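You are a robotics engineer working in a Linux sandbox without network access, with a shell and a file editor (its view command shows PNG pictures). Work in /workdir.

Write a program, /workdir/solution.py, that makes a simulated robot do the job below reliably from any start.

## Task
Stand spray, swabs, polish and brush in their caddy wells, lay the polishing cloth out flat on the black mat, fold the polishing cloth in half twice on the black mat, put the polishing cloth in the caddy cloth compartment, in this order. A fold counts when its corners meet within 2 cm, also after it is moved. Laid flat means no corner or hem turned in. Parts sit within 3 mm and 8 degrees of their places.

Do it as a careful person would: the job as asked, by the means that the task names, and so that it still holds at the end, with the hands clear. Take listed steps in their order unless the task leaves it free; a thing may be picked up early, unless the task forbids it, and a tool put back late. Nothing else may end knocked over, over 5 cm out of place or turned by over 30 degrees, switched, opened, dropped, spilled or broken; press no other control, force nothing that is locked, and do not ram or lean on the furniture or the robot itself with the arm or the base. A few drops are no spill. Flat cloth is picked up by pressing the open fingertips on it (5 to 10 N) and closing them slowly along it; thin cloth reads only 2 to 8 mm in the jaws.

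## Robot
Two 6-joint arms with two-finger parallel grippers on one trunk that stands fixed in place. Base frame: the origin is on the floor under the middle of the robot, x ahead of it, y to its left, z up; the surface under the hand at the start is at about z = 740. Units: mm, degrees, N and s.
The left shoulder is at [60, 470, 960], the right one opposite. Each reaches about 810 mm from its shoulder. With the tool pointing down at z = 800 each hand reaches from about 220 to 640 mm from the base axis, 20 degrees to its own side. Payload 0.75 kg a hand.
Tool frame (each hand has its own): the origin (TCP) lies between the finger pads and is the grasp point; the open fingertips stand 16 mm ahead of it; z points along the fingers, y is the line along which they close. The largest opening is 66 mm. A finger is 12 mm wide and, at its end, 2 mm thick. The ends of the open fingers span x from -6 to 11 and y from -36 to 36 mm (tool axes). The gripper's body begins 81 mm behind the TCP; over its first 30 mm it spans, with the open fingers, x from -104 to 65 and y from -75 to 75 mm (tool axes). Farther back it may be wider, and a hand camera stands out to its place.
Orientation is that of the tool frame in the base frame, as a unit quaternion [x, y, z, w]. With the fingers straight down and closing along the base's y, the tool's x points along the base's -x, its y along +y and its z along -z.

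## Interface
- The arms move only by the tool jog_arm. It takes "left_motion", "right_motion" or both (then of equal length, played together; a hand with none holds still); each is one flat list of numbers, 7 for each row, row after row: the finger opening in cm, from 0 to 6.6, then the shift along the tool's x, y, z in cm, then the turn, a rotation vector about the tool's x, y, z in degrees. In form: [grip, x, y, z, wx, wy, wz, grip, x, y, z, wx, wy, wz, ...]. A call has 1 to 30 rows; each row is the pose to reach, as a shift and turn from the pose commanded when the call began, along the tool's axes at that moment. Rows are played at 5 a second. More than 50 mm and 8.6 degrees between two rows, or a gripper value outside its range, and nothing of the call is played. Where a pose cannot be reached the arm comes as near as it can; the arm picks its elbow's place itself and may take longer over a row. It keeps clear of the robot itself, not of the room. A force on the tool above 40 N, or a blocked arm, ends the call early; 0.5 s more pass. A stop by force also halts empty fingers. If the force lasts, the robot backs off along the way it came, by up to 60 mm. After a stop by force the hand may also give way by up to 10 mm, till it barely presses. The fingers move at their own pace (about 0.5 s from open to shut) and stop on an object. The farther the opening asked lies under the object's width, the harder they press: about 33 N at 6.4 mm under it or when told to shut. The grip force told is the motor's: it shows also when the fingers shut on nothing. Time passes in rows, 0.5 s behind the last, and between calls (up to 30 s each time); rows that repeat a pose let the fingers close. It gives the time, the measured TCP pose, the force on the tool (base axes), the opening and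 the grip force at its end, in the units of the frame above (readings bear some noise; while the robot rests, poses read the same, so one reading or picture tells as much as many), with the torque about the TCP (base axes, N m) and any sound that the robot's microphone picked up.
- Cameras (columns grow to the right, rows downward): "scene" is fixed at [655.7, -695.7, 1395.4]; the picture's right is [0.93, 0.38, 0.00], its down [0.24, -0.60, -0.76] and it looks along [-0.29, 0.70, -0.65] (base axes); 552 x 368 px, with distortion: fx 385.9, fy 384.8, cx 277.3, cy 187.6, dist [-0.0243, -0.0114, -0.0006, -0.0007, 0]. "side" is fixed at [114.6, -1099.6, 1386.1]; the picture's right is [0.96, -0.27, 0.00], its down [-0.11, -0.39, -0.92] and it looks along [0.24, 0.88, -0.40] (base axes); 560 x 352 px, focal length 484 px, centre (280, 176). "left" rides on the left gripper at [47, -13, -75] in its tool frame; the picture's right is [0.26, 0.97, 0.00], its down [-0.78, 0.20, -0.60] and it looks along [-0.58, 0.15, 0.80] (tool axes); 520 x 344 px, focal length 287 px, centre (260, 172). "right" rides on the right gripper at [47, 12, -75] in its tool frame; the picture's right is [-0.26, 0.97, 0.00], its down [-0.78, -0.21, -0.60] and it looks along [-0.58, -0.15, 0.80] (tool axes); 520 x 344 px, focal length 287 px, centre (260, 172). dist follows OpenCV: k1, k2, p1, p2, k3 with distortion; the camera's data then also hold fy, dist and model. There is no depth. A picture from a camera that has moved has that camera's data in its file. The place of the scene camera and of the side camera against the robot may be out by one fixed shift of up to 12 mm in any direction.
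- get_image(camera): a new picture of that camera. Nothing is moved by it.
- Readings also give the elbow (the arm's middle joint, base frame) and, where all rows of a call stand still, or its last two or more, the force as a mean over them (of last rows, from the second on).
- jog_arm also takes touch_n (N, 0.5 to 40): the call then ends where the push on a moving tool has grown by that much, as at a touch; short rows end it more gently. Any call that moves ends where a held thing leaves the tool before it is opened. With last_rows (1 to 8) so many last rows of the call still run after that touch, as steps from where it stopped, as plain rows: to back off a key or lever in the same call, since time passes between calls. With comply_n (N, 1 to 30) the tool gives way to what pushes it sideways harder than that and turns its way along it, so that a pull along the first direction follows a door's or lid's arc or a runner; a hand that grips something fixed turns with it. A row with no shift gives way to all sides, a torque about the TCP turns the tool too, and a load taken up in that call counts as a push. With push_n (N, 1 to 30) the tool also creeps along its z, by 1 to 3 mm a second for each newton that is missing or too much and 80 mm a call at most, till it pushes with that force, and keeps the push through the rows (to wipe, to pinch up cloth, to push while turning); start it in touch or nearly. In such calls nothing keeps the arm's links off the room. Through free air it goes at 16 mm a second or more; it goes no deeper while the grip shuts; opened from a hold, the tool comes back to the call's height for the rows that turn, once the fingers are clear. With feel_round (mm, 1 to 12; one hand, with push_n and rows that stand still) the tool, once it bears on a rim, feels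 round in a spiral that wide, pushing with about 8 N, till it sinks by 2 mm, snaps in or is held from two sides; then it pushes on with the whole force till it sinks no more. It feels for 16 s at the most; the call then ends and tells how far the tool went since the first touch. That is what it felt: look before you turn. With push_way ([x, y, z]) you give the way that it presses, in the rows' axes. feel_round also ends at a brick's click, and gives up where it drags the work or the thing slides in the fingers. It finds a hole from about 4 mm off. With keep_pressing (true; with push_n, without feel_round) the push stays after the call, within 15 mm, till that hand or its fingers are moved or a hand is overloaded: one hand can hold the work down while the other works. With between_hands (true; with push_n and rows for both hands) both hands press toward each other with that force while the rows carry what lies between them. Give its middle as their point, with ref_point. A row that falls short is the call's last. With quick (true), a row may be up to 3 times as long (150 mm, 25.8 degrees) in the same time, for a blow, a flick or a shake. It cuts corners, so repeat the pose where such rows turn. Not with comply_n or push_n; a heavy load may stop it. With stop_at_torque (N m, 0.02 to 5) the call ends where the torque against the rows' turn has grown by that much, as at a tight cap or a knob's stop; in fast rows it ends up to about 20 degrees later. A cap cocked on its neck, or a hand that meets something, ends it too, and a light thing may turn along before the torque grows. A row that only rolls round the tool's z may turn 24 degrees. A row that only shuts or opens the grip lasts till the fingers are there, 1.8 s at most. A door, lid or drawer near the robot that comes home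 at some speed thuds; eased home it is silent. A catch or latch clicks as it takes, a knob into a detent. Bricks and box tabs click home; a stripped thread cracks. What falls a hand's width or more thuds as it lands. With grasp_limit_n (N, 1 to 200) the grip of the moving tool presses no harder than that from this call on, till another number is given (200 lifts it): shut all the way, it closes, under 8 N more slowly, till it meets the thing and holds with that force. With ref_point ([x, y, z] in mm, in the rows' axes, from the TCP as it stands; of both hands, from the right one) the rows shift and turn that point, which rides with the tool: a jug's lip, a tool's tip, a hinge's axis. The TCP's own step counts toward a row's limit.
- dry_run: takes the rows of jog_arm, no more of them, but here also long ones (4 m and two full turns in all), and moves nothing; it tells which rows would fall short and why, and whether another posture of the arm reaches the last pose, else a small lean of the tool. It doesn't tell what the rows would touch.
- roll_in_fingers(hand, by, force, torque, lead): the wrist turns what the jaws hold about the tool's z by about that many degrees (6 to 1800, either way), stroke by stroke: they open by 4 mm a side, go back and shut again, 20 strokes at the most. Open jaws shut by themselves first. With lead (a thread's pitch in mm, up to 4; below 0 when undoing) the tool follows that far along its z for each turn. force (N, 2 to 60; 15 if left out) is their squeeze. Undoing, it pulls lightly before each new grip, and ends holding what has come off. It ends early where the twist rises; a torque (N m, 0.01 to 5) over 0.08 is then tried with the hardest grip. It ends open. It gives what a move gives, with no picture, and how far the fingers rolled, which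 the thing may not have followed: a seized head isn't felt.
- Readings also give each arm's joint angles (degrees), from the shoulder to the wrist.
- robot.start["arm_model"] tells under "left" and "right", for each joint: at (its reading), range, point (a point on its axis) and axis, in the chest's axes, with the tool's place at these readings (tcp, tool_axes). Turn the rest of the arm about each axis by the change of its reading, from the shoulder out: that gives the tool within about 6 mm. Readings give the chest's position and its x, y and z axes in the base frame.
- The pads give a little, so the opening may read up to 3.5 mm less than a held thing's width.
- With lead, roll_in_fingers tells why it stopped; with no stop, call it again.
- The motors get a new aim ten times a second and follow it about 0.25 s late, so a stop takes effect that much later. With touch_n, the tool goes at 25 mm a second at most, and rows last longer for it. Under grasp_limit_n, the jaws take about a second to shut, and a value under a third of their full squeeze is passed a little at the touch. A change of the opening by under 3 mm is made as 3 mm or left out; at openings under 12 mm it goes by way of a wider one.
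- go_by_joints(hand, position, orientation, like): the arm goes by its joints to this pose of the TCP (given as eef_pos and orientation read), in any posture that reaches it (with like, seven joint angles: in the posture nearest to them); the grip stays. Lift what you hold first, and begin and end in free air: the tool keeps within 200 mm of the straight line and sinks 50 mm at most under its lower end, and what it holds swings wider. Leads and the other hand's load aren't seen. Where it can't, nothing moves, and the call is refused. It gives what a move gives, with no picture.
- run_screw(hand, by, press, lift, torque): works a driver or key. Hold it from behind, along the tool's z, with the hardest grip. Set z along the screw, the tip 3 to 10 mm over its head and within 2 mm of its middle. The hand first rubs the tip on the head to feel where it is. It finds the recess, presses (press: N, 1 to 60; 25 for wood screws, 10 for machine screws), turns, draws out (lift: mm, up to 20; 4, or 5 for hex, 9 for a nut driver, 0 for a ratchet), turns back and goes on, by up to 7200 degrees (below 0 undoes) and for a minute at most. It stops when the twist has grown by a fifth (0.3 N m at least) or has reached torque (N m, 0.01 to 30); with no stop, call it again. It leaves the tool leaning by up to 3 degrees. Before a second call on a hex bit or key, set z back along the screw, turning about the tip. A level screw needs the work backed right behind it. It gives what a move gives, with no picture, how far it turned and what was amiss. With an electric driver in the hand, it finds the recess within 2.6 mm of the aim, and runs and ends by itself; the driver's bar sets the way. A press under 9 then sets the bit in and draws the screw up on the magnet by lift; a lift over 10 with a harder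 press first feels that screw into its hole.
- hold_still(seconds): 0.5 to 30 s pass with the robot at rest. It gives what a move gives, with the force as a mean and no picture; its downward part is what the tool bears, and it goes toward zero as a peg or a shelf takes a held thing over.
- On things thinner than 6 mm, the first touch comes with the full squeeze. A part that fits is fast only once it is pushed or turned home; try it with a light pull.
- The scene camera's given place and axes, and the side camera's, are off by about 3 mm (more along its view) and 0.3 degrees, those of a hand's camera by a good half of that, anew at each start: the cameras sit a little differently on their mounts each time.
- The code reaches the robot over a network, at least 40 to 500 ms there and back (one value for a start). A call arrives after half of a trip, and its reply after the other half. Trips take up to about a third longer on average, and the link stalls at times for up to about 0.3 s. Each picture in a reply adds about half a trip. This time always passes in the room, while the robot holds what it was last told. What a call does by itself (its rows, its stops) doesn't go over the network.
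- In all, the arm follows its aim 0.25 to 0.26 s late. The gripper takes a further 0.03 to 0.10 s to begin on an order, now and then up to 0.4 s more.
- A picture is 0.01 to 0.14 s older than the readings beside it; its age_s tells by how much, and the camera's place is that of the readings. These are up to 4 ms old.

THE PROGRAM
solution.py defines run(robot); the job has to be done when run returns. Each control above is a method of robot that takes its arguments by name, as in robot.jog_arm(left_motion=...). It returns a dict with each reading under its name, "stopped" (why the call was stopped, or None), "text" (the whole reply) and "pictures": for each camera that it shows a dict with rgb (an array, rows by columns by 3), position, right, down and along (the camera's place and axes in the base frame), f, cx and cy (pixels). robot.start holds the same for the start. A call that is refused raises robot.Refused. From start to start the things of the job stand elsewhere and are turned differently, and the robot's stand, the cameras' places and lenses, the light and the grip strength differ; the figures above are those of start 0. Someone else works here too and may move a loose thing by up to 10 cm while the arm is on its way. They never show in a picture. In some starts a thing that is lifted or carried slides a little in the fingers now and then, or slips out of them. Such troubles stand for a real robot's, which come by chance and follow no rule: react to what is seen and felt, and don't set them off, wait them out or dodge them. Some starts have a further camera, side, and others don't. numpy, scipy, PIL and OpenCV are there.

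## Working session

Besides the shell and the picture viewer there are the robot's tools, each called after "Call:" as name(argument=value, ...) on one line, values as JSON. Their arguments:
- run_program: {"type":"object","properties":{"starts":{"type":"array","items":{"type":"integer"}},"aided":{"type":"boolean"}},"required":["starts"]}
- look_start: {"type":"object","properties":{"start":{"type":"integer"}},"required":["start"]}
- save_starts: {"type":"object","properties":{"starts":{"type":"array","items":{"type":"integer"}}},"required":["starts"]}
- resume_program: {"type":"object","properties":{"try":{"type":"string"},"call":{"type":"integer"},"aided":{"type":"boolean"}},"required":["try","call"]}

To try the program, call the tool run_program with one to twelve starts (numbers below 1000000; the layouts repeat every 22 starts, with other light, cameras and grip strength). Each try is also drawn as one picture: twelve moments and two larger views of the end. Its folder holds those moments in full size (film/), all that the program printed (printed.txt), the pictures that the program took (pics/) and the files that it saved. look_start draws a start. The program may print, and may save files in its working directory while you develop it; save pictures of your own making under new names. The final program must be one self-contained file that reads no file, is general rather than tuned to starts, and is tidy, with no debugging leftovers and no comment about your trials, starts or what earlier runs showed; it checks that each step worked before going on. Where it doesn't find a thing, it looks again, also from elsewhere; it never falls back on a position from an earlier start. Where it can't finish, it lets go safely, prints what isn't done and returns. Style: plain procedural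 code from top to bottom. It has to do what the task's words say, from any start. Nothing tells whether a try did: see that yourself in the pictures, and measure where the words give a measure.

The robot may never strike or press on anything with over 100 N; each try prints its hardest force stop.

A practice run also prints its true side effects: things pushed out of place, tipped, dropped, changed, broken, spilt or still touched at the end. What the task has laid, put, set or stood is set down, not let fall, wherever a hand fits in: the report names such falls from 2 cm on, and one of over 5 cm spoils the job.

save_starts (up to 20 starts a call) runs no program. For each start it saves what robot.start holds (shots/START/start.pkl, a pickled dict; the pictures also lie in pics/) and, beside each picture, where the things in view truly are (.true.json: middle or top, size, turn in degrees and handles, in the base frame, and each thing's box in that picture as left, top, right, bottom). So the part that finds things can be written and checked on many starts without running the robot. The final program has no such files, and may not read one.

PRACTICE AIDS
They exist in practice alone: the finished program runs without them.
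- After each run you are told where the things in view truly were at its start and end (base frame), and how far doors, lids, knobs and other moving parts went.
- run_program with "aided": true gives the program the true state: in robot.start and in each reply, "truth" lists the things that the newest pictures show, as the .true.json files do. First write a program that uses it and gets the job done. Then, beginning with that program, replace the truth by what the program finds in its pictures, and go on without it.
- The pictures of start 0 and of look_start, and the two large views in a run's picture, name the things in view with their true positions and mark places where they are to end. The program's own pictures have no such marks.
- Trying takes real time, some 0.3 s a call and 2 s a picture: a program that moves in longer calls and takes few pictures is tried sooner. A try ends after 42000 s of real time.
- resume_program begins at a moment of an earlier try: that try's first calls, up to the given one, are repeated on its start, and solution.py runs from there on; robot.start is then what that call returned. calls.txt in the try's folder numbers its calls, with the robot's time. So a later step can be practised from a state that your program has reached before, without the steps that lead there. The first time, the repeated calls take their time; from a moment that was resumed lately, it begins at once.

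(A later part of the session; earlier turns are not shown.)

```bash
cd /workdir; cat src/c_hands.py; cat dev/common.py dev/e14.py dev/f2.py dev/sum.py dev/b.sh
```

```text
# ---------------------------------------------------------------- handling cloth
# A grip is the place of the fingertips on the table with the tool's yaw and lean: (xy, yaw, lean).

# balls that enclose a hand: middle in the tool's frame, and radius
HAND_BALLS = np.array([(-80, 0, -112, 30), (0, -40, -95, 34), (0, 40, -95, 34), (45, 0, -85, 20),
                       (0, 0, -150, 45), (0, 0, -200, 45), (0, 0, -40, 26)], float)
PLATFORM_FRONT, PLATFORM_TOP = 173.0, 848.0
SIGN = {"left": 1, "right": -1}


def hand_gap(first, second):
    """The free room between two hands at these poses."""
    a, b = (p + HAND_BALLS[:, :3] @ axes.T for p, axes in (first, second))
    return (norm(a[:, None] - b) - HAND_BALLS[:, 3] - HAND_BALLS[:, 3:]).min()


def tip_pose(grip, height=0.0):
    """The tool pose whose lowest fingertip edge is this high over the grip's place."""
    xy, yaw, lean = grip
    axes = tool_axes(yaw, lean)
    return at(xy, TABLE + height) - TIP * axes[:, 2] - np.interp(lean, [-0.15, 0.15], [-6, 9]) * axes[:, 0], axes


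def clear_of_room(p, axes):
    """The hand keeps off the robot's platform, and its body stays higher than the caddy."""
    x, _, z = (p + HAND_BALLS[:-1, :3] @ axes.T - HAND_BALLS[:-1, 3:]).T
    return ((x > PLATFORM_FRONT) | (z > PLATFORM_TOP)).all() and z.min() > CADDY_TOP + 12


def grip_options(hand, xy, yaws, turn=0.0, end=None):
    """The grips at a place that the hand reaches and can then turn on its way to end, each with a cost."""
    outward = heading(xy - SHOULDER[hand][:2])
    later = outward if end is None else heading(end - SHOULDER[hand][:2])
    options = []
    for yaw in outward + wrap(np.asarray(yaws) - outward):
        twist = max(abs(yaw - outward), abs(yaw + turn - later))
        for lean in np.radians(np.arange(-28, 41, 4)) if twist < 2.4 else []:
            poses = [tip_pose((xy, yaw, lean), height) for height in (0, 50)]
            if all(reachable(hand, *goal) for goal in poses) and clear_of_room(*poses[0]):
                options.append((abs(lean) + lean ** 2 + 0.05 * twist ** 2, (xy, yaw, lean)))
    return sorted(options, key=lambda option: option[0])


def best_grips(options, room=17.0):
    """The cheapest grips of one or two hands that leave this room between them, or None."""
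    for choice in sorted(product(*options.values()), key=lambda choice: sum(cost for cost, _ in choice)):
        grips = {hand: grip for hand, (_, grip) in zip(options, choice)}
        poses = [tip_pose(grip) for grip in grips.values()]
        read = [as_read(hand, *goal) for hand, goal in zip(grips, poses)]
        if len(grips) == 1 or min(hand_gap(*poses), hand_gap(*read)) > room:
            return grips
    return None


def tipped(axes, way, angle):
    """Tips the fingers towards the heading way."""
    return rot(angle * np.array([np.sin(way), -np.cos(way), 0])) @ axes


def air_pose(hand, grip, height, way=None, roll=0.0):
    """Holds the fingertips over a grip's place, tipped towards the heading way by roll, or as reach demands."""
    p, axes = tip_pose(grip, height)
    tip, outward = p + TIP * axes[:, 2], heading(p - SHOULDER[hand])
    way = outward if way is None else way
    limits = -0.6, max(0.6, roll + 0.1)
    tips = (tipped(tipped(axes, way, np.clip(angle, *limits)), outward, abs(angle - np.clip(angle, *limits)))
            for angle in sorted(np.arange(-1.48, 1.5, 0.04), key=lambda angle: abs(angle - roll)))
    axes = next((option for option in tips if reachable(hand, tip - TIP * option[:, 2], option)), axes)
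    return tip - TIP * axes[:, 2], axes


def shifted(grips, shift):
    return {hand: (xy + shift, yaw, lean) for hand, (xy, yaw, lean) in grips.items()}


def between(first, last, share):
    """Grips part of the way from first to last; the line between two hands turns rather than shortens."""
    middles = [np.mean([grip[0] for grip in grips.values()], 0) for grips in (first, last)]
    grips = {}
    for hand in first:
        a, b = first[hand][0] - middles[0], last[hand][0] - middles[1]
        arm = direction(heading(a) + share * wrap(heading(b) - heading(a))) * (norm(a) + share * (norm(b) - norm(a)))
        grips[hand] = (middles[0] + share * (middles[1] - middles[0]) + arm,
                       *(u + share * (v - u) for u, v in zip(first[hand][1:], last[hand][1:])))
    return grips


def lower(goals, slope=UP):
    """Takes the hands down a slope to their (position, axes) while working off the sideways error."""
    drop = max(pose(hand)[0][2] - goal[0][2] for hand, goal in goals.items())
    for height in np.linspace(drop, 0, int(max(drop, 0) / 7) + 2)[1:]:
        for hand in goals:
            rebase(hand, 0.7, 0.4)
        move({hand: [(p + height * slope, axes)] for hand, (p, axes) in goals.items()}, 45 * norm(slope))


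def press(hand, force):
    """Presses the fingertips down; they stay pressed until the hand is moved."""
    play({hand: [(*aim(hand), S.opening[hand])] * 10}, push_n=force,
         push_way=[float(v) for v in -S.command[hand][1][2]])


def work_fingers(hands, opening, force, anchor=np.zeros(3)):
    """Slowly takes the pressing fingertips to an opening; the finger on the side of anchor stays where it is."""
    for _ in range(3):
        count = int(max(abs(grip_width(hand) - opening) for hand in hands) / 4.5) + 2
        rows = {hand: [(aim(hand)[0] + anchor * (grip_width(hand) - width) / 2, aim(hand)[1], width)
                       for width in [*np.linspace(grip_width(hand), opening, count)[1:], opening]] for hand in hands}
        if not play(rows, **({"push_n": force} if force else {})):
            break


def hover(cloth, grips, opening, radius):
    """Brings the fingertips over their places, after a look at the outline within a radius of each.

    Returns the poses just above the cloth, or None if it is no longer there.
    """
    move({hand: [air_pose(hand, grip, 170), air_pose(hand, grip, 115)] for hand, grip in grips.items()},
         openings={hand: opening for hand in grips})
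    shifts = {hand: sight_shift(look(hand), cloth, grip[0], radius) for hand, grip in grips.items()}
    dbg("shifts", shifts)
    if any(shift is None for shift in shifts.values()):
        return None
    goals = {hand: tip_pose((xy + shifts[hand], yaw, lean), 6) for hand, (xy, yaw, lean) in grips.items()}
    move({hand: [(p + 35 * UP, axes)] for hand, (p, axes) in goals.items()})
    return goals


def touch_down(goals, force):
    lower(goals)
    for hand in goals if force else []:
        press(hand, force)
    dbg("pressed", {hand: (pose(hand)[0] - goals[hand][0], S.opening[hand] and snap(hand) and "") for hand in goals})


def rise(goals, height, speed=40.0):
    """Lifts pressing hands off the table, to this height above their (position, axes)."""
    move({hand: [(aim(hand)[0] + height * UP, aim(hand)[1])] for hand in goals}, speed)
    for hand in goals:
        rebase(hand, 0.8, 0.3)
    move({hand: [(p + height * UP, axes)] for hand, (p, axes) in goals.items()}, speed)


def pinch(cloth, grips, opening, radius, force=7.0, thickest=5.0, anchor=np.zeros(3), doubled=()):
    """Presses the open fingertips on the cloth and closes them along it; tells whether every hand holds it.

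    The hands in doubled have to hold two layers.
    """
    def holds():
        return all((3.0 if hand in doubled else 0.7) < grip_width(hand) < thickest for hand in grips)

    goals = hover(cloth, grips, opening, radius)
    if not goals:
        return False
    touch_down(goals, force)
    work_fingers(grips, 0.0, force, anchor)
    goals = {hand: (p + anchor * opening / 2, axes) for hand, (p, axes) in goals.items()}
    if max(map(grip_width, grips)) > thickest:
        dbg("thick", [grip_width(hand) for hand in grips])
        play({hand: [(*aim(hand), 0.0)] * 10 for hand in grips})
    dbg("shut", [grip_width(hand) for hand in grips])
    if not holds():
        work_fingers(grips, opening + 6, force)
    rise(goals, 28)
    dbg("pinched", [grip_width(hand) for hand in grips])
    return all(0.7 < grip_width(hand) < thickest for hand in grips)


def slide(goals, ways):
    """Slides the pressing fingertips along level ways until they have truly got to their (position, axes)."""
    for _ in range(6):
        gaps = {hand: max((p - pose(hand)[0]) @ ways[hand], 0) for hand, (p, _) in goals.items()}
        if max(gaps.values()) < 1.2:
            break
        move({hand: [(aim(hand)[0] + gap * ways[hand], aim(hand)[1])] for hand, gap in gaps.items()}, 15)


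def carry(stations, way, speed):
    """Takes the holding hands through stations of (grips, height, roll towards the heading way)."""
    move({hand: [air_pose(hand, grips[hand], height, way, roll) for grips, height, roll in stations]
          for hand in stations[0][0]}, speed)
    for hand in stations[0][0]:
        rebase(hand, 0.5, 0.3)


def drag_lay(grips, ends, way, path):
    """Lifts pinched cloth till it hangs, and lays it out behind the hands as they come back against the heading way.

    The path holds their distances from the ends, their heights and their rolls.
    """
    reach, top, _ = path[0]
    above = shifted(ends, min(reach, 210) * direction(way))
    carry([(grips, top / 2, 0), (grips, top, 0)], way, 90)
    carry([(between(grips, above, share), top, 0) for share in (0.25, 0.5, 0.75, 1)], way, 90)
    for index, (distance, height, roll) in enumerate(path):
        distance = next((d for d in range(distance, distance - 60, -10) if all(
            reachable(hand, *air_pose(hand, grip, height, way)) for hand, grip in shifted(ends, d * direction(way)).items())), distance)
        carry([(shifted(ends, distance * direction(way)), height, roll)], way, 80)
        if index == 0:
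            S.reading = S.robot.hold_still(seconds=1)
        if index in (0, len(path) - 1): dbg("hang" if index == 0 else "lay", [grip_width(hand) for hand in grips], mism(way))


def let_go(ends, way, height=7.0, roll=0.35):
    """Lowers the pinched cloth, opens the fingers and draws them back."""
    goals = {hand: air_pose(hand, grip, height, way, roll) for hand, grip in ends.items()}
    lower(goals)
    work_fingers(ends, 24.0, 0)
    backs = {hand: 30 * axes[:, 2] * reachable(hand, p - 20 * axes[:, 2], axes) for hand, (p, axes) in goals.items()}
    move({hand: [(at(p - backs[hand], p[2] + 42), axes)] for hand, (p, axes) in goals.items()}, 60)


def smooth_out(ends, inward):
    """Sets a pinched hem down and spreads it out.

    The fingertips land moving towards the heading inward, so that the hem stays behind instead of turning under.
    """
    inward = at(direction(inward), 0)
    goals = {hand: tip_pose(grip, 5.0) for hand, grip in shifted(ends, 14 * inward[:2]).items()}
    lower(goals, UP - 14 / 22 * inward)
    work_fingers(ends, 16.0, 0)
    for hand in ends:
        press(hand, 6.0)
    dbg("down", mism())
    work_fingers(ends, 56.0, 6.0)
    rise(goals, 50, 80)


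import os
START=int(os.getcwd().split('start')[-1].split('_')[0]) if 'start' in os.getcwd() else 0
V={}
def mism(way=None):
    snap('scene'); t=truth('polishing')
    if not t: return ''
    c=np.array(t['own_corners']); d=lambda i,j:int(norm(c[i]-c[j]))
    out='D%d,%d,%d,%d,%d,%d top%d'%(d(0,3),d(1,2),d(0,1),d(3,2),d(0,2),d(1,3),t['top_z']-740)
    if way is not None:
        l=np.c_[to_frame(np.r_[c[:,:2].mean(0),way],c),c[:,2]-740]; out+=' '+''.join('(%d,%d,%d)'%tuple(np.round(p)) for p in l)
    return out
def true_corner(p,r=25):
    t=truth('polishing')
    if not t: return ''
    d=norm(np.array(t['own_corners'])[:,:2]-p); return 'c%d:%d'%(d.argmin(),d.min()) if d.min()<r else ''
def report(history,cloth,box):
    I=lambda v:','.join('%d'%round(x) for x in v); m=mism(box.yaw if cloth.share<0.56 and history[-1:] and history[-1][:4] in('fold','stow') else None); t=truth('polishing')
    dbg('SEE',(history or ['-'])[-1],'s%.2f'%cloth.share,'%dx%d'%(box.depth,box.width),'S'+I(box.sides),'d'+I(box.dents),'h%d'%box.hollow,'o%.2f'%t['lies_open'] if t else '',m,'|',np.degrees(box.yaw),to_frame(frame('mat'),cloth.middle),tcloth())
def local(xy,way):
    snap('scene'); t=truth('polishing')
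    if not t: return ''
    c=np.array(t['own_corners']); return ''.join('(%d,%d,%d)'%tuple(np.round(p)) for p in np.c_[to_frame(np.r_[xy,way],c),c[:,2]-740])
STARTS=[23,25,26,28,29,30,32,33,35,37,39,40]
def variant(k):
    V.update(steps=11,roll2=0.5,two=[60.0,60.0,36.0][k%3],inset=11.0,lead=[0,-2.5][k//3%2],early=[0.7,1.15][k%2],more=[1.5,3][k//6])
    V['stop']=lambda h,c,b: h[-1:]==['fold2'] and not (c.share<0.29 and b.dents.max()<20) or h[-1:]==['miss'] and not (0.44<c.share<0.56 and b.depth<158 and 280<b.width<318)
    dbg('variant',{k:V[k] for k in ('two','lead','early','more')})
def run(robot):
    begin(robot); variant(STARTS.index(START))
    park(*HANDS); find_mat(); find_caddy(); snap('scene')
    near={n:truth(TRUE[n]) and (np.abs(to_frame(frame('mat'),truth(TRUE[n])['centre']))<MAT_HALF+45).all() for n in BOTTLES}
    for n in BOTTLES:
        if near[n]: stand_bottle(n)
    fold_and_stow_cloth()
"""f2.py rundirs: details of second folds"""
import re,sys,numpy as np
for f in sorted(sys.argv[1:],key=lambda d:(d.split('_')[0],int(d.split('start')[-1].split('_')[0]))):
    L=re.sub(r'np\.float64\(([-\d.]+)\)',r'\1',open(f+'/dbg.txt').read()).split('\n')
    see=[i for i,l in enumerate(L) if '] SEE ' in l]
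    v=''.join(l[l.index('{'):].replace("'",'').replace(': ','=').replace(', ',',') for l in L if '] variant' in l)
    for a,b in zip(see,see[1:]):
        if 'SEE fold2' in L[b]:
            g=lambda k:[l[l.index(']')+3+len(k):] for l in L[a:b] if '] '+k in l]
            z=lambda s:''.join(re.findall(r'\(-?\d+,-?\d+,-?\d+\)',s))
            pr=re.findall(r'-?\d+\.?\d*',''.join(g('pressed')))
            print(f.split('start')[-1],v,'pr',[round(float(x)) for x in pr],g('shut'),'\n   hang',g('hang')[0].split(']')[0],z(g('hang')[0]),'lay',z(g('lay')[0]),'end',z(L[b].split('|')[0]))
"""sum.py rundirs: one line per cloth step (env X = more line kinds)"""
import sys,re,os
for d in sorted(sys.argv[1:],key=lambda d:(d.split('_')[0],int(d.split('start')[-1].strip('/')))):
    L=open(d+'/dbg.txt').read().split('\n')
    v=[l[l.index('{'):].replace("'",'').replace(': ','=').replace(', ',',') for l in L if '] variant' in l]
    out=f"== {d[5:]} {v[0] if v else ''} {L[-2]} {L[-4][-60:] if 'Error' in L[-4] or 'Unfin' in L[-4] else ''}"; on=False
    for l in L:
        l=re.sub(r'np\.float64\(([-\d.]+)\)',r'\1',l)
        if '] SEE ' in l: on=True; out+='\n '+l[1:l.index(' ')]+' '+l[l.index('SEE')+4:l.index('|')+1]
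        elif on and l.startswith('[') and '] ' in l:
            w=l[l.index(']')+2:].strip()
            if w.startswith('REPLY'):
                w='LOST'+re.search(r'\((\w)',w)[1] if 'held thing left' in w else 'OOR' if 'out of reach' in w else w[6:50]
                if not out.endswith(w+';'): out+=' '+w+';'
            elif w.startswith('corners'): pass
            elif w.split()[0] in ('shut','thick','TRY')+tuple(os.environ.get('X','').split()) or (w.startswith('shifts') and 'None' in w):
                out+=' '+w.replace(', ',',').replace('  ',' ')[:110]+';'
            elif w.startswith('wiped'): out+=' '+w[:7]+';'
    print(out)
cd /workdir; dev/build.sh src/a_core.py src/b_bottles.py src/c_see.py src/c_hands.py src/d_cloth.py dev/common.py ${1:-dev/e14.py}
```

```bash
cd /workdir; diff dev/bak_c_hands_032.py src/c_hands.py 2>/dev/null | head -90; ls dev/bak_*032*; sed -n '/^def fold_first/,/^def trail/p' dev/bak_d*_032.py
```

```text
39c39
<         for lean in np.radians(np.arange(-28, 41, 4)) if twist < 2.62 else []:
---
>         for lean in np.radians(np.arange(-28, 41, 4)) if twist < 2.4 else []:
67c67,68
<     tips = (tipped(tipped(axes, way, np.clip(angle, -0.6, 0.6)), outward, max(abs(angle) - 0.6, 0))
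---
>     limits = -0.6, max(0.6, roll + 0.1)
>     tips = (tipped(tipped(axes, way, np.clip(angle, *limits)), outward, abs(angle - np.clip(angle, *limits)))
145,146c146,153
< def pinch(cloth, grips, opening, radius, force=7.0, thickest=5.0, anchor=np.zeros(3)):
<     """Presses the open fingertips on the cloth and closes them along it; tells whether every hand holds it."""
---
> def pinch(cloth, grips, opening, radius, force=7.0, thickest=5.0, anchor=np.zeros(3), doubled=()):
>     """Presses the open fingertips on the cloth and closes them along it; tells whether every hand holds it.
> 
>     The hands in doubled have to hold two layers.
>     """
>     def holds():
>         return all((3.0 if hand in doubled else 0.7) < grip_width(hand) < thickest for hand in grips)
> 
157c164
<     if not all(0.7 < grip_width(hand) < thickest for hand in grips):
---
>     if not holds():
164,169c171,175
< def slide(goals, way):
<     """Slides the pressing fingertips along the level vector way until they have truly got to their goals."""
<     for _ in range(5):
<         gaps = {hand: (p - pose(hand)[0]) @ way for hand, (p, _) in goals.items()}
<         dbg("gaps", np.array(list(gaps.values())))
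<         if max(gaps.values()) < 1.5:
---
> def slide(goals, ways):
>     """Slides the pressing fingertips along level ways until they have truly got to their (position, axes)."""
>     for _ in range(6):
>         gaps = {hand: max((p - pose(hand)[0]) @ ways[hand], 0) for hand, (p, _) in goals.items()}
>         if max(gaps.values()) < 1.2:
171,191c177
<         move({hand: [(aim(hand)[0] + max(gap, 0) * way, aim(hand)[1])] for hand, gap in gaps.items()}, 25)
< 
< 
< def scoop(cloth, grips, inward):
<     """Takes both layers of a hem: one finger pins them, the other slides over the mat and pushes their edges up."""
<     opening, way = V["depth"] + 4, at(direction(inward), 0)
<     goals = hover(cloth, grips, opening, 70)
<     if not goals:
<         return False
<     for hand, (p, axes) in goals.items():
<         turned = tipped(axes, inward, V["tip"])
<         goals[hand] = (p + TIP * (axes - turned)[:, 2] + 2 * UP, turned)
<     touch_down({hand: (p - 7 * way, axes) for hand, (p, axes) in goals.items()}, V["force"])
<     slide(goals, way)
<     dbg("slid", {hand: (pose(hand)[0] - goals[hand][0], round(pose(hand)[1][2, 1], 3), snap(hand) and "") for hand in goals}, mism(inward))
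<     work_fingers(grips, 0.0, V["force"], way)
<     goals = {hand: (p + way * opening / 2, axes) for hand, (p, axes) in goals.items()}
<     dbg("shut", [grip_width(hand) for hand in grips], [int((pose(hand)[0] - goals[hand][0]) @ way) for hand in goals], [snap(hand) for hand in goals] and "")
<     rise(goals, 28)
<     dbg("scooped", [grip_width(hand) for hand in grips], [snap(hand) for hand in goals] and "", mism(inward))
<     return all(0.7 < grip_width(hand) for hand in grips)
---
>         move({hand: [(aim(hand)[0] + gap * ways[hand], aim(hand)[1])] for hand, gap in gaps.items()}, 15)
202c188
< def drag_lay(grips, ends, way, path, roll=0.35):
---
> def drag_lay(grips, ends, way, path):
205c191
<     The path holds their distances from the ends, and their heights.
---
>     The path holds their distances from the ends, their heights and their rolls.
207c193
<     reach, top = path[0]
---
>     reach, top, _ = path[0]
211c197
<     for index, (distance, height) in enumerate(path):
---
>     for index, (distance, height, roll) in enumerate(path):
214c200
<         carry([(shifted(ends, distance * direction(way)), height, roll * index / (len(path) - 1))], way, 80)
---
>         carry([(shifted(ends, distance * direction(way)), height, roll)], way, 80)
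dev/bak_c_hands_032.py
dev/bak_d_cloth_032.py
def fold_first(cloth, box):
    """Lifts the cloth by its middle line and lays it down doubled, askew, so that both hands reach its left end."""
    near_right, far_right, far_left, near_left = box.corners
    way = askew() + np.pi
    creased = np.sign(np.mean([(xy - cloth.middle) @ direction(box.yaw) for xy in S.held] or [0]))
    line = [(near + far) / 2 + (creased * 0.35 * np.clip(300 - side, 0, 16) - UPPER_LEAD) * unit(far - near)
            for near, far, side in ((near_left, far_left, box.sides[2]), (near_right, far_right, box.sides[0]))]
    dbg("line", creased, box.sides)
    end = on_mat(8 + SIDE / 2 * np.cos(askew() - frame("mat")[2]), 148) + SIDE / 2 * direction(way + np.pi / 2)
    grips, ends = line_grips(line, (HEM, HEM), end, way - np.pi / 2)
    if grips and pinch(cloth, grips, 34.0, 170):
        drag_lay(grips, ends, way, FOLD_PATH, V["roll1"])
        let_go(ends, way, roll=V["roll1"])
        S.held = [grip[0] for grip in ends.values()]
    return bool(grips)


def fold_second(cloth, box, attempt):
    """Lifts the left end, lays half of the hanging strip away from the robot and the other half back over it."""
    loose, _, _, closed = box.corners
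    inward, way = heading(closed - loose) - np.pi / 2, -0.1
    line = np.array([closed, loose]) + (V["depth"] / 2 - 2) * direction(inward)
    end = on_mat(62, np.clip(-30 - frame("mat")[1], -60, 70))
    grips, ends = line_grips(line, (9, V["inset"]), end, way + np.pi / 2)
    dbg("grips", grips and {hand: (xy, np.degrees([yaw, lean])) for hand, (xy, yaw, lean) in grips.items()})
    if not grips:
        return None
    if not scoop(cloth, grips, inward):
        return "miss"
    grips = shifted(grips, (V["depth"] / 2 + 2) * direction(inward))

    def along(path, roll=0.0):
        carry([(shifted(ends, distance * direction(way)), height, roll) for distance, height in path], way, 70)

    carry([(grips, 150, 0), (grips, 300, 0)], inward, 90)
    for share in (0.33, 0.67, 1):
        carry([(between(grips, shifted(ends, -62 * direction(way)), share), 300, 0)], inward + share * (way - inward), 80)
    S.reading = S.robot.hold_still(seconds=1.5)
    dbg("hang", [grip_width(hand) for hand in HANDS], local(end, way))
    along([(-30, 262), (165, 150)])
    dbg("out", local(end, way))
    along([(115, 140)])
    dbg("back", [look(hand) for hand in HANDS] and "", local(end, way))
    free = np.array(sorted(truth("polishing")["own_corners"], key=lambda c: c[2])[:2])[:, :2].mean(0) if truth("polishing") else ends["right"][0]
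    x, y = to_frame(np.r_[ends["right"][0], way], free) + [V["depth"] - 9, V["inset"]]
    dbg("shift", x, y)
    ends = shifted(ends, from_frame(np.r_[0, 0, way], (x, y)))
    along([(12, 38), (0, 30)], V["roll2"])
    dbg("lay", local(end, way))
    let_go(ends, way, 10, V["roll2"])
    S.held = [grip[0] for grip in ends.values()]
    S.ends = ends
    return "fold2"


def stroke(cloth, box):
    way = frame("mat")[2]
    goals = hover(cloth, shifted(S.ends, V["from"] * direction(way)), 0.0, 70)
    if goals:
        touch_down(goals, V["sforce"])
        dbg("down", mism(box.yaw))
        out = -at(direction(way), 0)
        goals = {hand: (p + (V["from"] + 16) * out, axes) for hand, (p, axes) in goals.items()}
        slide(goals, out)
        rise(goals, 28)
    return "fold2s"


def trail(points, towards):
```

```bash
cd /workdir; for d in runs/032_*; do echo "== $d"; sed -E 's/np\.float64\(([-0-9.]+)\)/\1/g' $d/dbg.txt | grep -E '\] (variant|scooped|hang|lay|back|SEE fold)' | awk '/SEE fold1/{f=1} f||/variant/' | cut -d']' -f2- | tr -d "'" | sed -E 's/\|.*//; s/, /,/g; s/: /=/g' | grep -v ' back' | cut -c1-150 | head -7; done | head -100
```

```text
== runs/032_start23
 variant {depth=30,tip=0.1,force=3,roll2=0.4,from=-10}
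 SEE fold1 s0.54 303x163 S295,141,296,159 d4,6,13,3 h2 o0.54 D24,20,294,295,292,299 top18 (-146,-14,2)(149,-8,2)(146,12,3)(-150,10,3) 
== runs/032_start25
 variant {depth=30,tip=0.06,force=6,roll2=0,from=-10}
 SEE fold1 s0.52 307x161 S291,139,296,156 d8,7,2,4 h5 o0.51 D25,10,296,297,291,302 top19 (-145,-16,3)(151,9,1)(146,0,2)(-152,8,3) 
 scooped [7.8,1.9]  D36,10,269,283,264,287 top48 (-126,-21,37)(139,12,1)(135,2,2)(-147,7,28)
 hang [7.4,1.6] (-67,-78,310)(-69,-46,15)(-53,-9,11)(-79,-19,242)
 lay (-4,-16,53)(-37,-46,1)(-18,9,1)(47,41,7)
 SEE fold2 s0.29 176x186 S130,163,133,181 d3,7,5,21 h16 o0.29 D96,61,48,72,31,117 top31 (-28,-2,20)(-24,-47,1)(-8,13,1)(60,35,8) 
 SEE fold2s s0.29 176x184 S131,163,137,178 d5,0,35,15 h13 o0.29 D99,62,46,70,31,117 top29 (-31,-4,13)(-20,-48,1)(-7,13,1)(58,39,7) 
== runs/032_start26
 variant {depth=30,tip=0.16,force=3,roll2=-0.4,from=8}
 SEE fold1 s0.54 304x160 S299,150,301,156 d3,5,3,1 h3 o0.53 D22,16,296,297,297,297 top13 (-148,-13,3)(149,-7,1)(148,10,5)(-149,10,3) 
 scooped [8.0,1.6]  D36,17,265,290,264,292 top48 (-125,-10,33)(138,-11,1)(137,6,5)(-150,15,42)
 hang [8.1,1.6] (-58,-74,306)(-82,-52,13)(-34,18,8)(-68,12,213)
 lay (5,11,43)(-26,-45,6)(-29,42,1)(61,57,11)
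 SEE fold2 s0.31 170x205 S128,138,167,201 d38,0,16,4 h13 o0.31 D121,87,60,94,37,134 top30 (-37,-14,8)(-1,-63,6)(-25,21,2)(62,56,11) 
 SEE fold2s s0.31 171x205 S128,139,168,203 d39,1,17,3 h13 o0.31 D122,87,61,94,37,135 top30 (-37,-14,7)(0,-63,7)(-25,20,2)(62,57,11) 
== runs/032_start28
 variant {depth=30,tip=0.06,force=6,roll2=0.4,from=8}
 SEE fold1 s0.53 307x159 S299,147,296,154 d6,6,2,2 h5 o0.53 D22,20,298,296,292,303 top14 (-146,-13,3)(152,-8,1)(145,11,4)(-151,9,2) 
 scooped [2.8,1.8]  D23,20,268,260,263,267 top44 (-132,-18,33)(134,-3,1)(128,16,4)(-131,5,31)
 hang [2.4,1.8] (-68,-78,306)(-84,-23,17)(-55,6,20)(-66,-54,302)
 lay (-6,-5,47)(-30,-18,8)(-14,-2,1)(-1,19,45)
 SEE fold2 s0.27 145x178 S124,163,136,173 d4,18,1,8 h5 o0.28 D29,23,26,32,17,47 top28 (6,0,18)(-7,-21,9)(6,-4,1)(-4,26,8) 
 SEE fold2s s0.27 147x178 S122,164,144,169 d5,17,2,8 h5 o0.28 D27,24,24,29,16,44 top22 (6,-2,17)(-9,-20,9)(5,-2,1)(-2,24,12) 
== runs/032_start29
 variant {depth=30,tip=0.16,force=3,roll2=0,from=-10}
 SEE fold1 s0.51 305x154 S295,139,295,144 d3,5,6,11 h3 o0.51 D19,20,294,294,296,294 top20 (-148,-11,3)(147,-9,1)(148,11,4)(-147,9,3) 
 scooped [2.5,1.8]  D17,20,258,260,260,260 top51 (-129,-9,27)(129,-10,1)(130,10,5)(-130,9,28)
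 hang [2.5,1.8] (-66,-72,299)(-80,-29,10)(-62,-10,12)(-65,-55,301)
 lay (-10,-25,40)(-34,-44,6)(-25,-29,1)(-11,-8,42)
 SEE fold2 s0.29 170x167 S158,159,140,143 d24,12,2,11 h11 o0.29 D31,18,31,17,33,31 top24 (-21,3,9)(3,-17,6)(11,-1,1)(8,14,10) 
 SEE fold2s s0.29 170x169 S158,159,146,144 d24,12,2,5 h10 o0.29 D27,18,31,17,34,29 top21 (-21,3,10)(4,-16,7)(12,-1,1)(5,13,8) 
== runs/032_start30
 variant {depth=30,tip=0.1,force=6,roll2=-0.4,from=-10}
 SEE fold1 s0.53 303x162 S297,146,299,158 d3,5,5,2 h3 o0.52 D26,17,296,296,293,300 top15 (-147,-13,3)(150,-8,1)(147,9,4)(-150,13,3) 
== runs/032_start32
 variant {depth=30,tip=0.16,force=3,roll2=0.4,from=8}
 SEE fold1 s0.53 303x161 S295,139,298,158 d3,7,10,2 h4 o0.53 D24,19,294,293,290,298 top22 (-145,-12,1)(149,-10,1)(145,9,3)(-149,12,3) 
 scooped [2.3,1.2]  D33,21,284,262,280,267 top42 (-146,-2,1)(138,-13,1)(134,7,3)(-127,8,27)
 hang [2.3,1.2] (-123,95,189)(-35,59,1)(-60,-27,5)(-60,-61,302)
 lay (45,91,8)(-18,57,1)(-22,-45,2)(3,27,38)
 SEE fold2 s0.28 147x209 S104,175,112,206 d4,4,5,39 h14 o0.29 D87,101,73,78,153,25 top47 (39,65,9)(-19,20,1)(-5,-81,2)(-14,-4,10) 
 SEE fold2s s0.28 140x210 S103,178,115,206 d5,3,7,29 h12 o0.28 D87,106,62,78,153,31 top46 (35,65,9)(-11,23,1)(-7,-83,2)(-18,-5,11) 
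== runs/032_start33
 variant {depth=30,tip=0.1,force=6,roll2=0,from=8}
 SEE fold1 s0.52 305x158 S296,143,299,140 d3,5,4,15 h3 o0.52 D25,18,294,296,291,300 top18 (-145,-12,1)(149,-9,1)(146,9,3)(-151,12,3) 
 scooped [2.4,1.7]  D23,18,262,273,260,276 top47 (-126,-5,37)(134,-13,1)(132,5,3)(-140,12,30)
 hang [2.4,1.9] (-66,-67,310)(-73,-52,18)(-36,60,1)(-60,-23,227)
 lay (-12,12,48)(-20,-56,4)(-34,46,1)(44,42,14)
 SEE fold2 s0.30 172x195 S129,168,118,190 d5,3,9,44 h14 o0.30 D86,103,65,80,41,110 top30 (-25,6,12)(-25,-59,4)(-11,43,1)(61,9,12) 
 SEE fold2s s0.31 173x196 S129,173,121,191 d6,3,10,36 h16 o0.31 D86,104,65,76,43,109 top29 (-27,5,13)(-25,-59,4)(-8,43,1)(60,11,11) 
== runs/032_start35
 variant {depth=30,tip=0.06,force=3,roll2=-0.4,from=-10}
 SEE fold1 s0.52 304x159 S296,138,295,155 d5,7,9,1 h2 o0.53 D23,18,296,295,291,301 top19 (-146,-13,3)(151,-7,1)(145,10,4)(-150,10,2) 
 scooped [3.1,2.3]  D25,17,267,262,263,267 top47 (-130,-15,42)(133,-5,1)(129,12,4)(-132,8,30)
 hang [2.9,2.2] (-60,-79,305)(-83,-54,15)(-31,29,14)(-67,7,229)
 lay (-1,-5,39)(-32,-54,8)(-28,36,2)(42,51,20)
 SEE fold2 s0.31 166x200 S118,154,159,200 d48,2,1,5 h17 o0.31 D115,90,72,69,51,125 top29 (-44,-14,15)(9,-64,8)(-13,23,1)(49,55,12) 
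 SEE fold2s s0.31 166x202 S163,157,157,148 d49,4,2,5 h17 o0.32 D117,90,76,68,52,125 top28 (-47,-14,11)(11,-64,8)(-12,23,1)(48,55,12) 
== runs/032_start37
 variant {depth=18,tip=0.12,force=6,roll2=0.4,from=-10}
 SEE fold1 s0.53 304x161 S293,141,302,149 d4,5,7,10 h3 o0.52 D25,17,293,293,289,299 top22 (-144,-15,4)(149,-5,1)(144,11,4)(-149,10,3) 
 scooped [0.0,1.9]  D33,17,275,284,270,290 top32 (-132,-14,29)(142,-9,1)(137,7,4)(-146,16,32)
 hang [3.7,2.2] D24,274,266,291,281,283 top300 (21,104,277)(-37,-41,61)(10,-177,295)(6,114,294)
 lay [3.7,2.2] D23,189,209,297,296,207 top34 (-40,113,7)(99,-45,2)(-28,-182,33)(-31,115,29)
 hang [4.4,2.2] D16,226,255,270,285,250 top302 (3,-115,283)(-11,44,84)(6,170,272)(2,-100,289)
 lay [4.4,2.2] D16,217,256,268,283,248 top50 (-50,-116,31)(142,51,1)(-42,166,18)(-51,-101,37)
== runs/032_start39
 variant {depth=42,tip=0.08,force=3,roll2=0,from=8}
 SEE fold1 s0.54 303x161 S297,153,297,154 d2,5,3,5 h3 o0.53 D23,23,296,294,294,299 top12 (-147,-13,2)(150,-10,2)(146,13,3)(-149,10,3) 
 scooped [8.7,2.1]  D36,23,252,270,249,275 top47 (-119,-15,29)(131,-10,2)(128,13,3)(-140,12,41)
 hang [8.4,2.1] (-64,-75,302)(-71,-51,29)(-61,-40,41)(-84,-46,311)
 lay (27,-46,42)(-18,-57,3)(4,-55,1)(14,-16,53)
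 SEE fold2 s0.29 158x171 S145,160,145,146 d4,11,4,24 h6 o0.28 D39,23,25,45,15,43 top25 (9,-5,15)(-12,-13,3)(11,-11,1)(-8,30,6) 
 SEE fold2s s0.29 157x173 S144,159,130,162 d4,11,6,19 h4 o0.28 D39,23,18,48,13,45 top23 (5,-5,10)(-10,-14,3)(13,-12,1)(-9,31,5) 
== runs/032_start40
 variant {depth=42,tip=0.08,force=6,roll2=-0.4,from=8}
 SEE fold1 s0.52 309x162 S295,140,298,158 d10,4,0,2 h4 o0.52 D27,16,296,293,284,305 top12 (-143,-12,1)(153,1,1)(141,-3,11)(-152,14,4) 
```

```bash
cd /workdir; X='half' python3 dev/sum.py runs/033_* runs/031_* runs/030_* | sed -E 's/\([-0-9,]+\)//g' | grep -E '^==|half|fold2' | sed -E 's/ s0\.[0-9]+ .* o[01]\.[0-9]+//; s/ real.*//' | cut -c1-150; sed -n '/^def fold_second/,/^def trail/p' dev/bak_d_cloth_027.py
```

```text
== 030_start1 {two=lift,anchor=0}
 310 fold1 D1,5,297,298,298,297 top12  | shut [4.8,8.0]; half [4.6,6.8] D16,5,223,232,223,233 top82;
 365 fold2 D109,108,18,59,89,125 top29  |
== 030_start2 {two=58.0,anchor=1}
 248 fold1 D3,4,295,298,296,298 top12  | shut [3.3,8.1]; half [3.3,4.4] D9,4,237,245,237,244 top51;
 295 fold2 D28,4,25,51,24,52 top27  |
== 030_start3 {two=34.0,anchor=0}
 335 fold1 D3,6,296,299,301,293 top10  | shut [2.8,2.8]; half [2.8,2.5] D11,17,262,286,277,271 top37;
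 382 fold2 D82,123,22,79,101,98 top28  |
== 030_start4 {two=58.0,anchor=1}
 255 fold1 D6,4,297,299,295,301 top12  | shut [8.5,8.8]; half [8.3,8.7] D13,5,249,262,251,260 top43;
 301 fold2 D104,82,11,51,93,93 top24  |
== 030_start6 {two=lift,anchor=0}
 303 fold1 D8,9,297,295,295,297 top12  | shut [2.5,4.4]; half [2.5,4.4] D7,5,212,210,209,213 top85;
 360 fold2 D6,3,17,21,16,21 top22  | shut [3.7];
== 030_start7 {two=58.0,anchor=1}
 345 fold1 D6,10,295,298,305,289 top11  | shut [5.0,3.6]; half [5.0,3.6] D2,11,231,240,241,230 top54;
 391 fold2 D6,14,16,12,11,20 top30  | shut [4.0];
== 030_start8 {two=34.0,anchor=0}
 305 fold1 D5,4,295,297,294,298 top13  | LOSTr; shut [2.5,3.7]; half [2.5,3.7] D4,3,256,259,256,259 top42;
 351 fold2 D12,3,32,40,31,41 top22  |
== 030_start9 {two=58.0,anchor=1}
 261 fold1 D7,12,294,297,301,291 top14  | shut [5.1,4.3]; half [5.1,4.3] D5,16,232,240,242,230 top51;
 307 fold2 D13,20,23,17,6,33 top23  | shut [2.3];
== 030_start10 {two=lift,anchor=0}
 345 fold1 D5,5,296,297,294,299 top12  | shut [1.9,8.0]; half [1.9,6.5] D7,4,215,217,212,220 top79;
 400 fold2 D26,3,34,59,34,57 top27  |
== 030_start11 {two=58.0,anchor=1}
 258 fold1 D2,2,295,298,297,296 top8  | shut [4.2,4.5]; half [4.2,4.5] D9,3,236,246,238,244 top49;
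 303 fold2 D21,2,32,53,31,53 top26  |
== 030_start13 {two=34.0,anchor=0}
 304 fold1 D1,7,295,296,296,296 top12  | shut [3.0,3.5]; half [3.0,3.2] D3,6,258,263,260,261 top41;
 351 fold2 D17,3,19,33,17,34 top23  |
== 030_start17 {two=lift,anchor=1}
 282 fold1 D3,7,296,298,301,293 top11  | shut [2.2,3.8]; half [2.2,3.8] D2,32,215,237,237,215 top84;
 337 fold2 D16,37,28,3,17,38 top28  |
== 031_start23 {two=58.0,lead=5}
 332 miss D9,5,284,292,284,293 top15 | shut [4.1,3.7]; half [4.1,3.3] D23,4,237,255,237,254 top51;
 378 fold2 D36,6,27,15,29,12 top37  |
== 031_start25 {two=58.0,lead=5}
 326 fold1 D4,6,296,298,301,292 top12  | shut [3.4,3.4]; half [3.4,3.4] D2,6,234,238,239,233 top51;
 373 fold2 D9,12,20,23,32,11 top30  | shut [2.2];
== 031_start26 {two=35.0,lead=5}
== 031_start28 {two=58.0,lead=3}
 457 miss D7,9,290,295,288,296 top18 | shut [3.0,4.0]; half [2.8,4.0] D12,8,234,243,233,245 top52;
== 031_start29 {two=58.0,lead=3}
 338 fold1 D4,5,296,297,293,299 top14  | shut [3.2,3.6]; half [3.2,3.6] D13,5,236,248,237,247 top51;
 384 fold2 D27,5,18,12,18,13 top19  | shut [2.9];
== 031_start30 {two=35.0,lead=3}
== 031_start32 {two=58.0,lead=5}
 406 fold1 D3,9,296,296,295,298 top13  | shut [3.5,5.9]; half [3.5,3.5] D7,7,234,239,233,240 top45;
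 452 fold2 D18,9,37,46,28,56 top18  |
== 031_start33 {two=58.0,lead=5}
 279 miss D5,5,291,294,291,295 top16 | shut [3.6,4.2]; half [3.6,4.2] D14,4,236,247,236,247 top50;
 325 fold2 D20,6,23,13,22,15 top25  | shut [2.0];
== 031_start35 {two=35.0,lead=5}
 315 miss D8,34,253,292,284,260 top31 | shut [4.1,3.2]; half [4.1,2.7] D19,34,238,284,268,254 top38;
 362 fold2 D76,73,2,66,73,76 top35  |
== 031_start37 {two=58.0,lead=3}
 368 miss D19,13,280,289,292,277 top21 | shut [3.7,3.7]; half [3.7,3.7] D18,11,225,230,235,220 top50;
 414 fold2 D20,7,33,14,30,19 top28  | shut [6.3];
== 031_start39 {two=58.0,lead=3}
 338 miss D9,11,288,295,288,295 top15 | shut [3.6,3.3]; half [3.3,3.3] D28,11,236,257,237,257 top51;
 384 fold2 D39,11,27,23,29,24 top23  |
== 031_start40 {two=35.0,lead=3}
 333 miss D24,7,276,291,273,294 top21 | shut [3.0,3.8]; half [3.0,2.3] D22,16,246,275,259,263 top39;
 380 fold2 D86,81,6,40,77,92 top29  |
== 033_start23 {two=60.0,lead=0,early=0.7,more=1.5}
 303 fold1 D4,4,296,297,294,299 top12  | shut [4.4,4.4]; half [4.1,4.4] D12,3,236,244,233,246 top53;
 349 fold2 D23,2,12,11,12,12 top30  | shut [4.8];
== 033_start25 {two=60.0,lead=0,early=1.15,more=1.5}
 380 miss D7,3,290,294,289,295 top13 | LOSTl; shut [3.1,4.0]; half [3.1,4.0] D3,3,214,215,215,215 top54;
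 429 fold2 D12,6,33,20,32,21 top27  | shut [3.4];
== 033_start26 {two=36.0,lead=0,early=0.7,more=1.5}
 413 miss D3,19,279,292,296,276 top16 | shut [2.9,3.3]; half [2.9,3.3] D27,17,223,260,238,246 top43;
 460 fold2 D30,13,36,19,49,9 top33  |
== 033_start28 {two=60.0,lead=-2.5,early=1.15,more=1.5}
 406 miss D6,5,290,294,289,295 top14 | shut [5.6,4.0]; half [3.0,4.0] D4,5,234,233,233,235 top51;
 454 fold2 D7,6,26,18,25,19 top21  | shut [2.4];
== 033_start29 {two=60.0,lead=-2.5,early=0.7,more=1.5}
 344 fold1 D4,7,296,296,293,300 top12  | shut [3.2,3.6]; half [3.2,3.6] D13,6,235,245,234,247 top51;
 390 fold2 D20,7,15,7,15,13 top18  | shut [3.2];
== 033_start30 {two=36.0,lead=-2.5,early=1.15,more=1.5}
== 033_start32 {two=60.0,lead=0,early=0.7,more=3}
== 033_start33 {two=60.0,lead=0,early=1.15,more=3}
 248 fold1 D5,5,297,297,293,300 top11  | LOSTl; shut [3.1,4.2]; half [3.1,4.2] D12,3,230,239,229,240 top54;
 295 fold2 D19,4,13,13,13,16 top22  | shut [3.9];
== 033_start35 {two=36.0,lead=0,early=0.7,more=3}
== 033_start37 {two=60.0,lead=-2.5,early=1.15,more=3}
 300 fold1 D3,9,296,297,296,298 top13  | shut [3.7,4.1]; half [3.3,4.1] D4,7,235,237,235,237 top49;
 347 fold2 D13,5,20,8,21,8 top28  | shut [5.2];
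== 033_start39 {two=60.0,lead=-2.5,early=0.7,more=3}
 300 fold1 D3,6,294,298,295,297 top10  | shut [3.3,3.6]; half [3.0,3.6] D12,5,230,242,231,241 top52;
 347 fold2 D23,4,11,16,8,17 top15  | shut [3.6];
== 033_start40 {two=36.0,lead=-2.5,early=1.15,more=3}
 462 miss D8,5,280,288,282,286 top14 | LOSTr; shut [3.0,4.2]; half [2.7,4.2] D5,18,230,250,247,233 top42; OOR;
def fold_second(cloth, box):
    """The left hand lifts the spine first: that makes the lower layer follow the right hand's pinch."""
    near_right, far_right, far_left, near_left = box.corners
    spine, hem = (near_left + near_right) / 2, (far_left + far_right) / 2
    way = frame("mat")[2] + np.pi + ASKEW
    end = on_mat(185, np.clip(-30 - frame("mat")[1], -60, 100))
    grips, ends = line_grips([spine, hem], (HEM, V["inset2"]), end, way - np.pi / 2)
    goals = grips and hover(cloth, grips, 34.0, 170)
    if not goals:
        return bool(grips)
    left, right = ({hand: goals[hand]} for hand in HANDS)
    set_grip("right", V["open2"], 2)
    touch_down(right, 3.0)
    touch_down(left, 6.0)
    work_fingers(left, 0.0, 6.0)
    rise({"left": (goals["left"][0] + 12 * at(unit(hem - spine), 0), goals["left"][1])}, 50)
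    work_fingers(right, 0.0, 3.0)
    dbg("TRY", S.single, [grip_width(hand) for hand in HANDS], snap("right") and "", mism())
    rise(goals, 50)
    drag_lay(grips, ends, way, V["path2"], 0.3)
    let_go(ends, way, roll=0.3)
    return True


def trail(points, towards):
```

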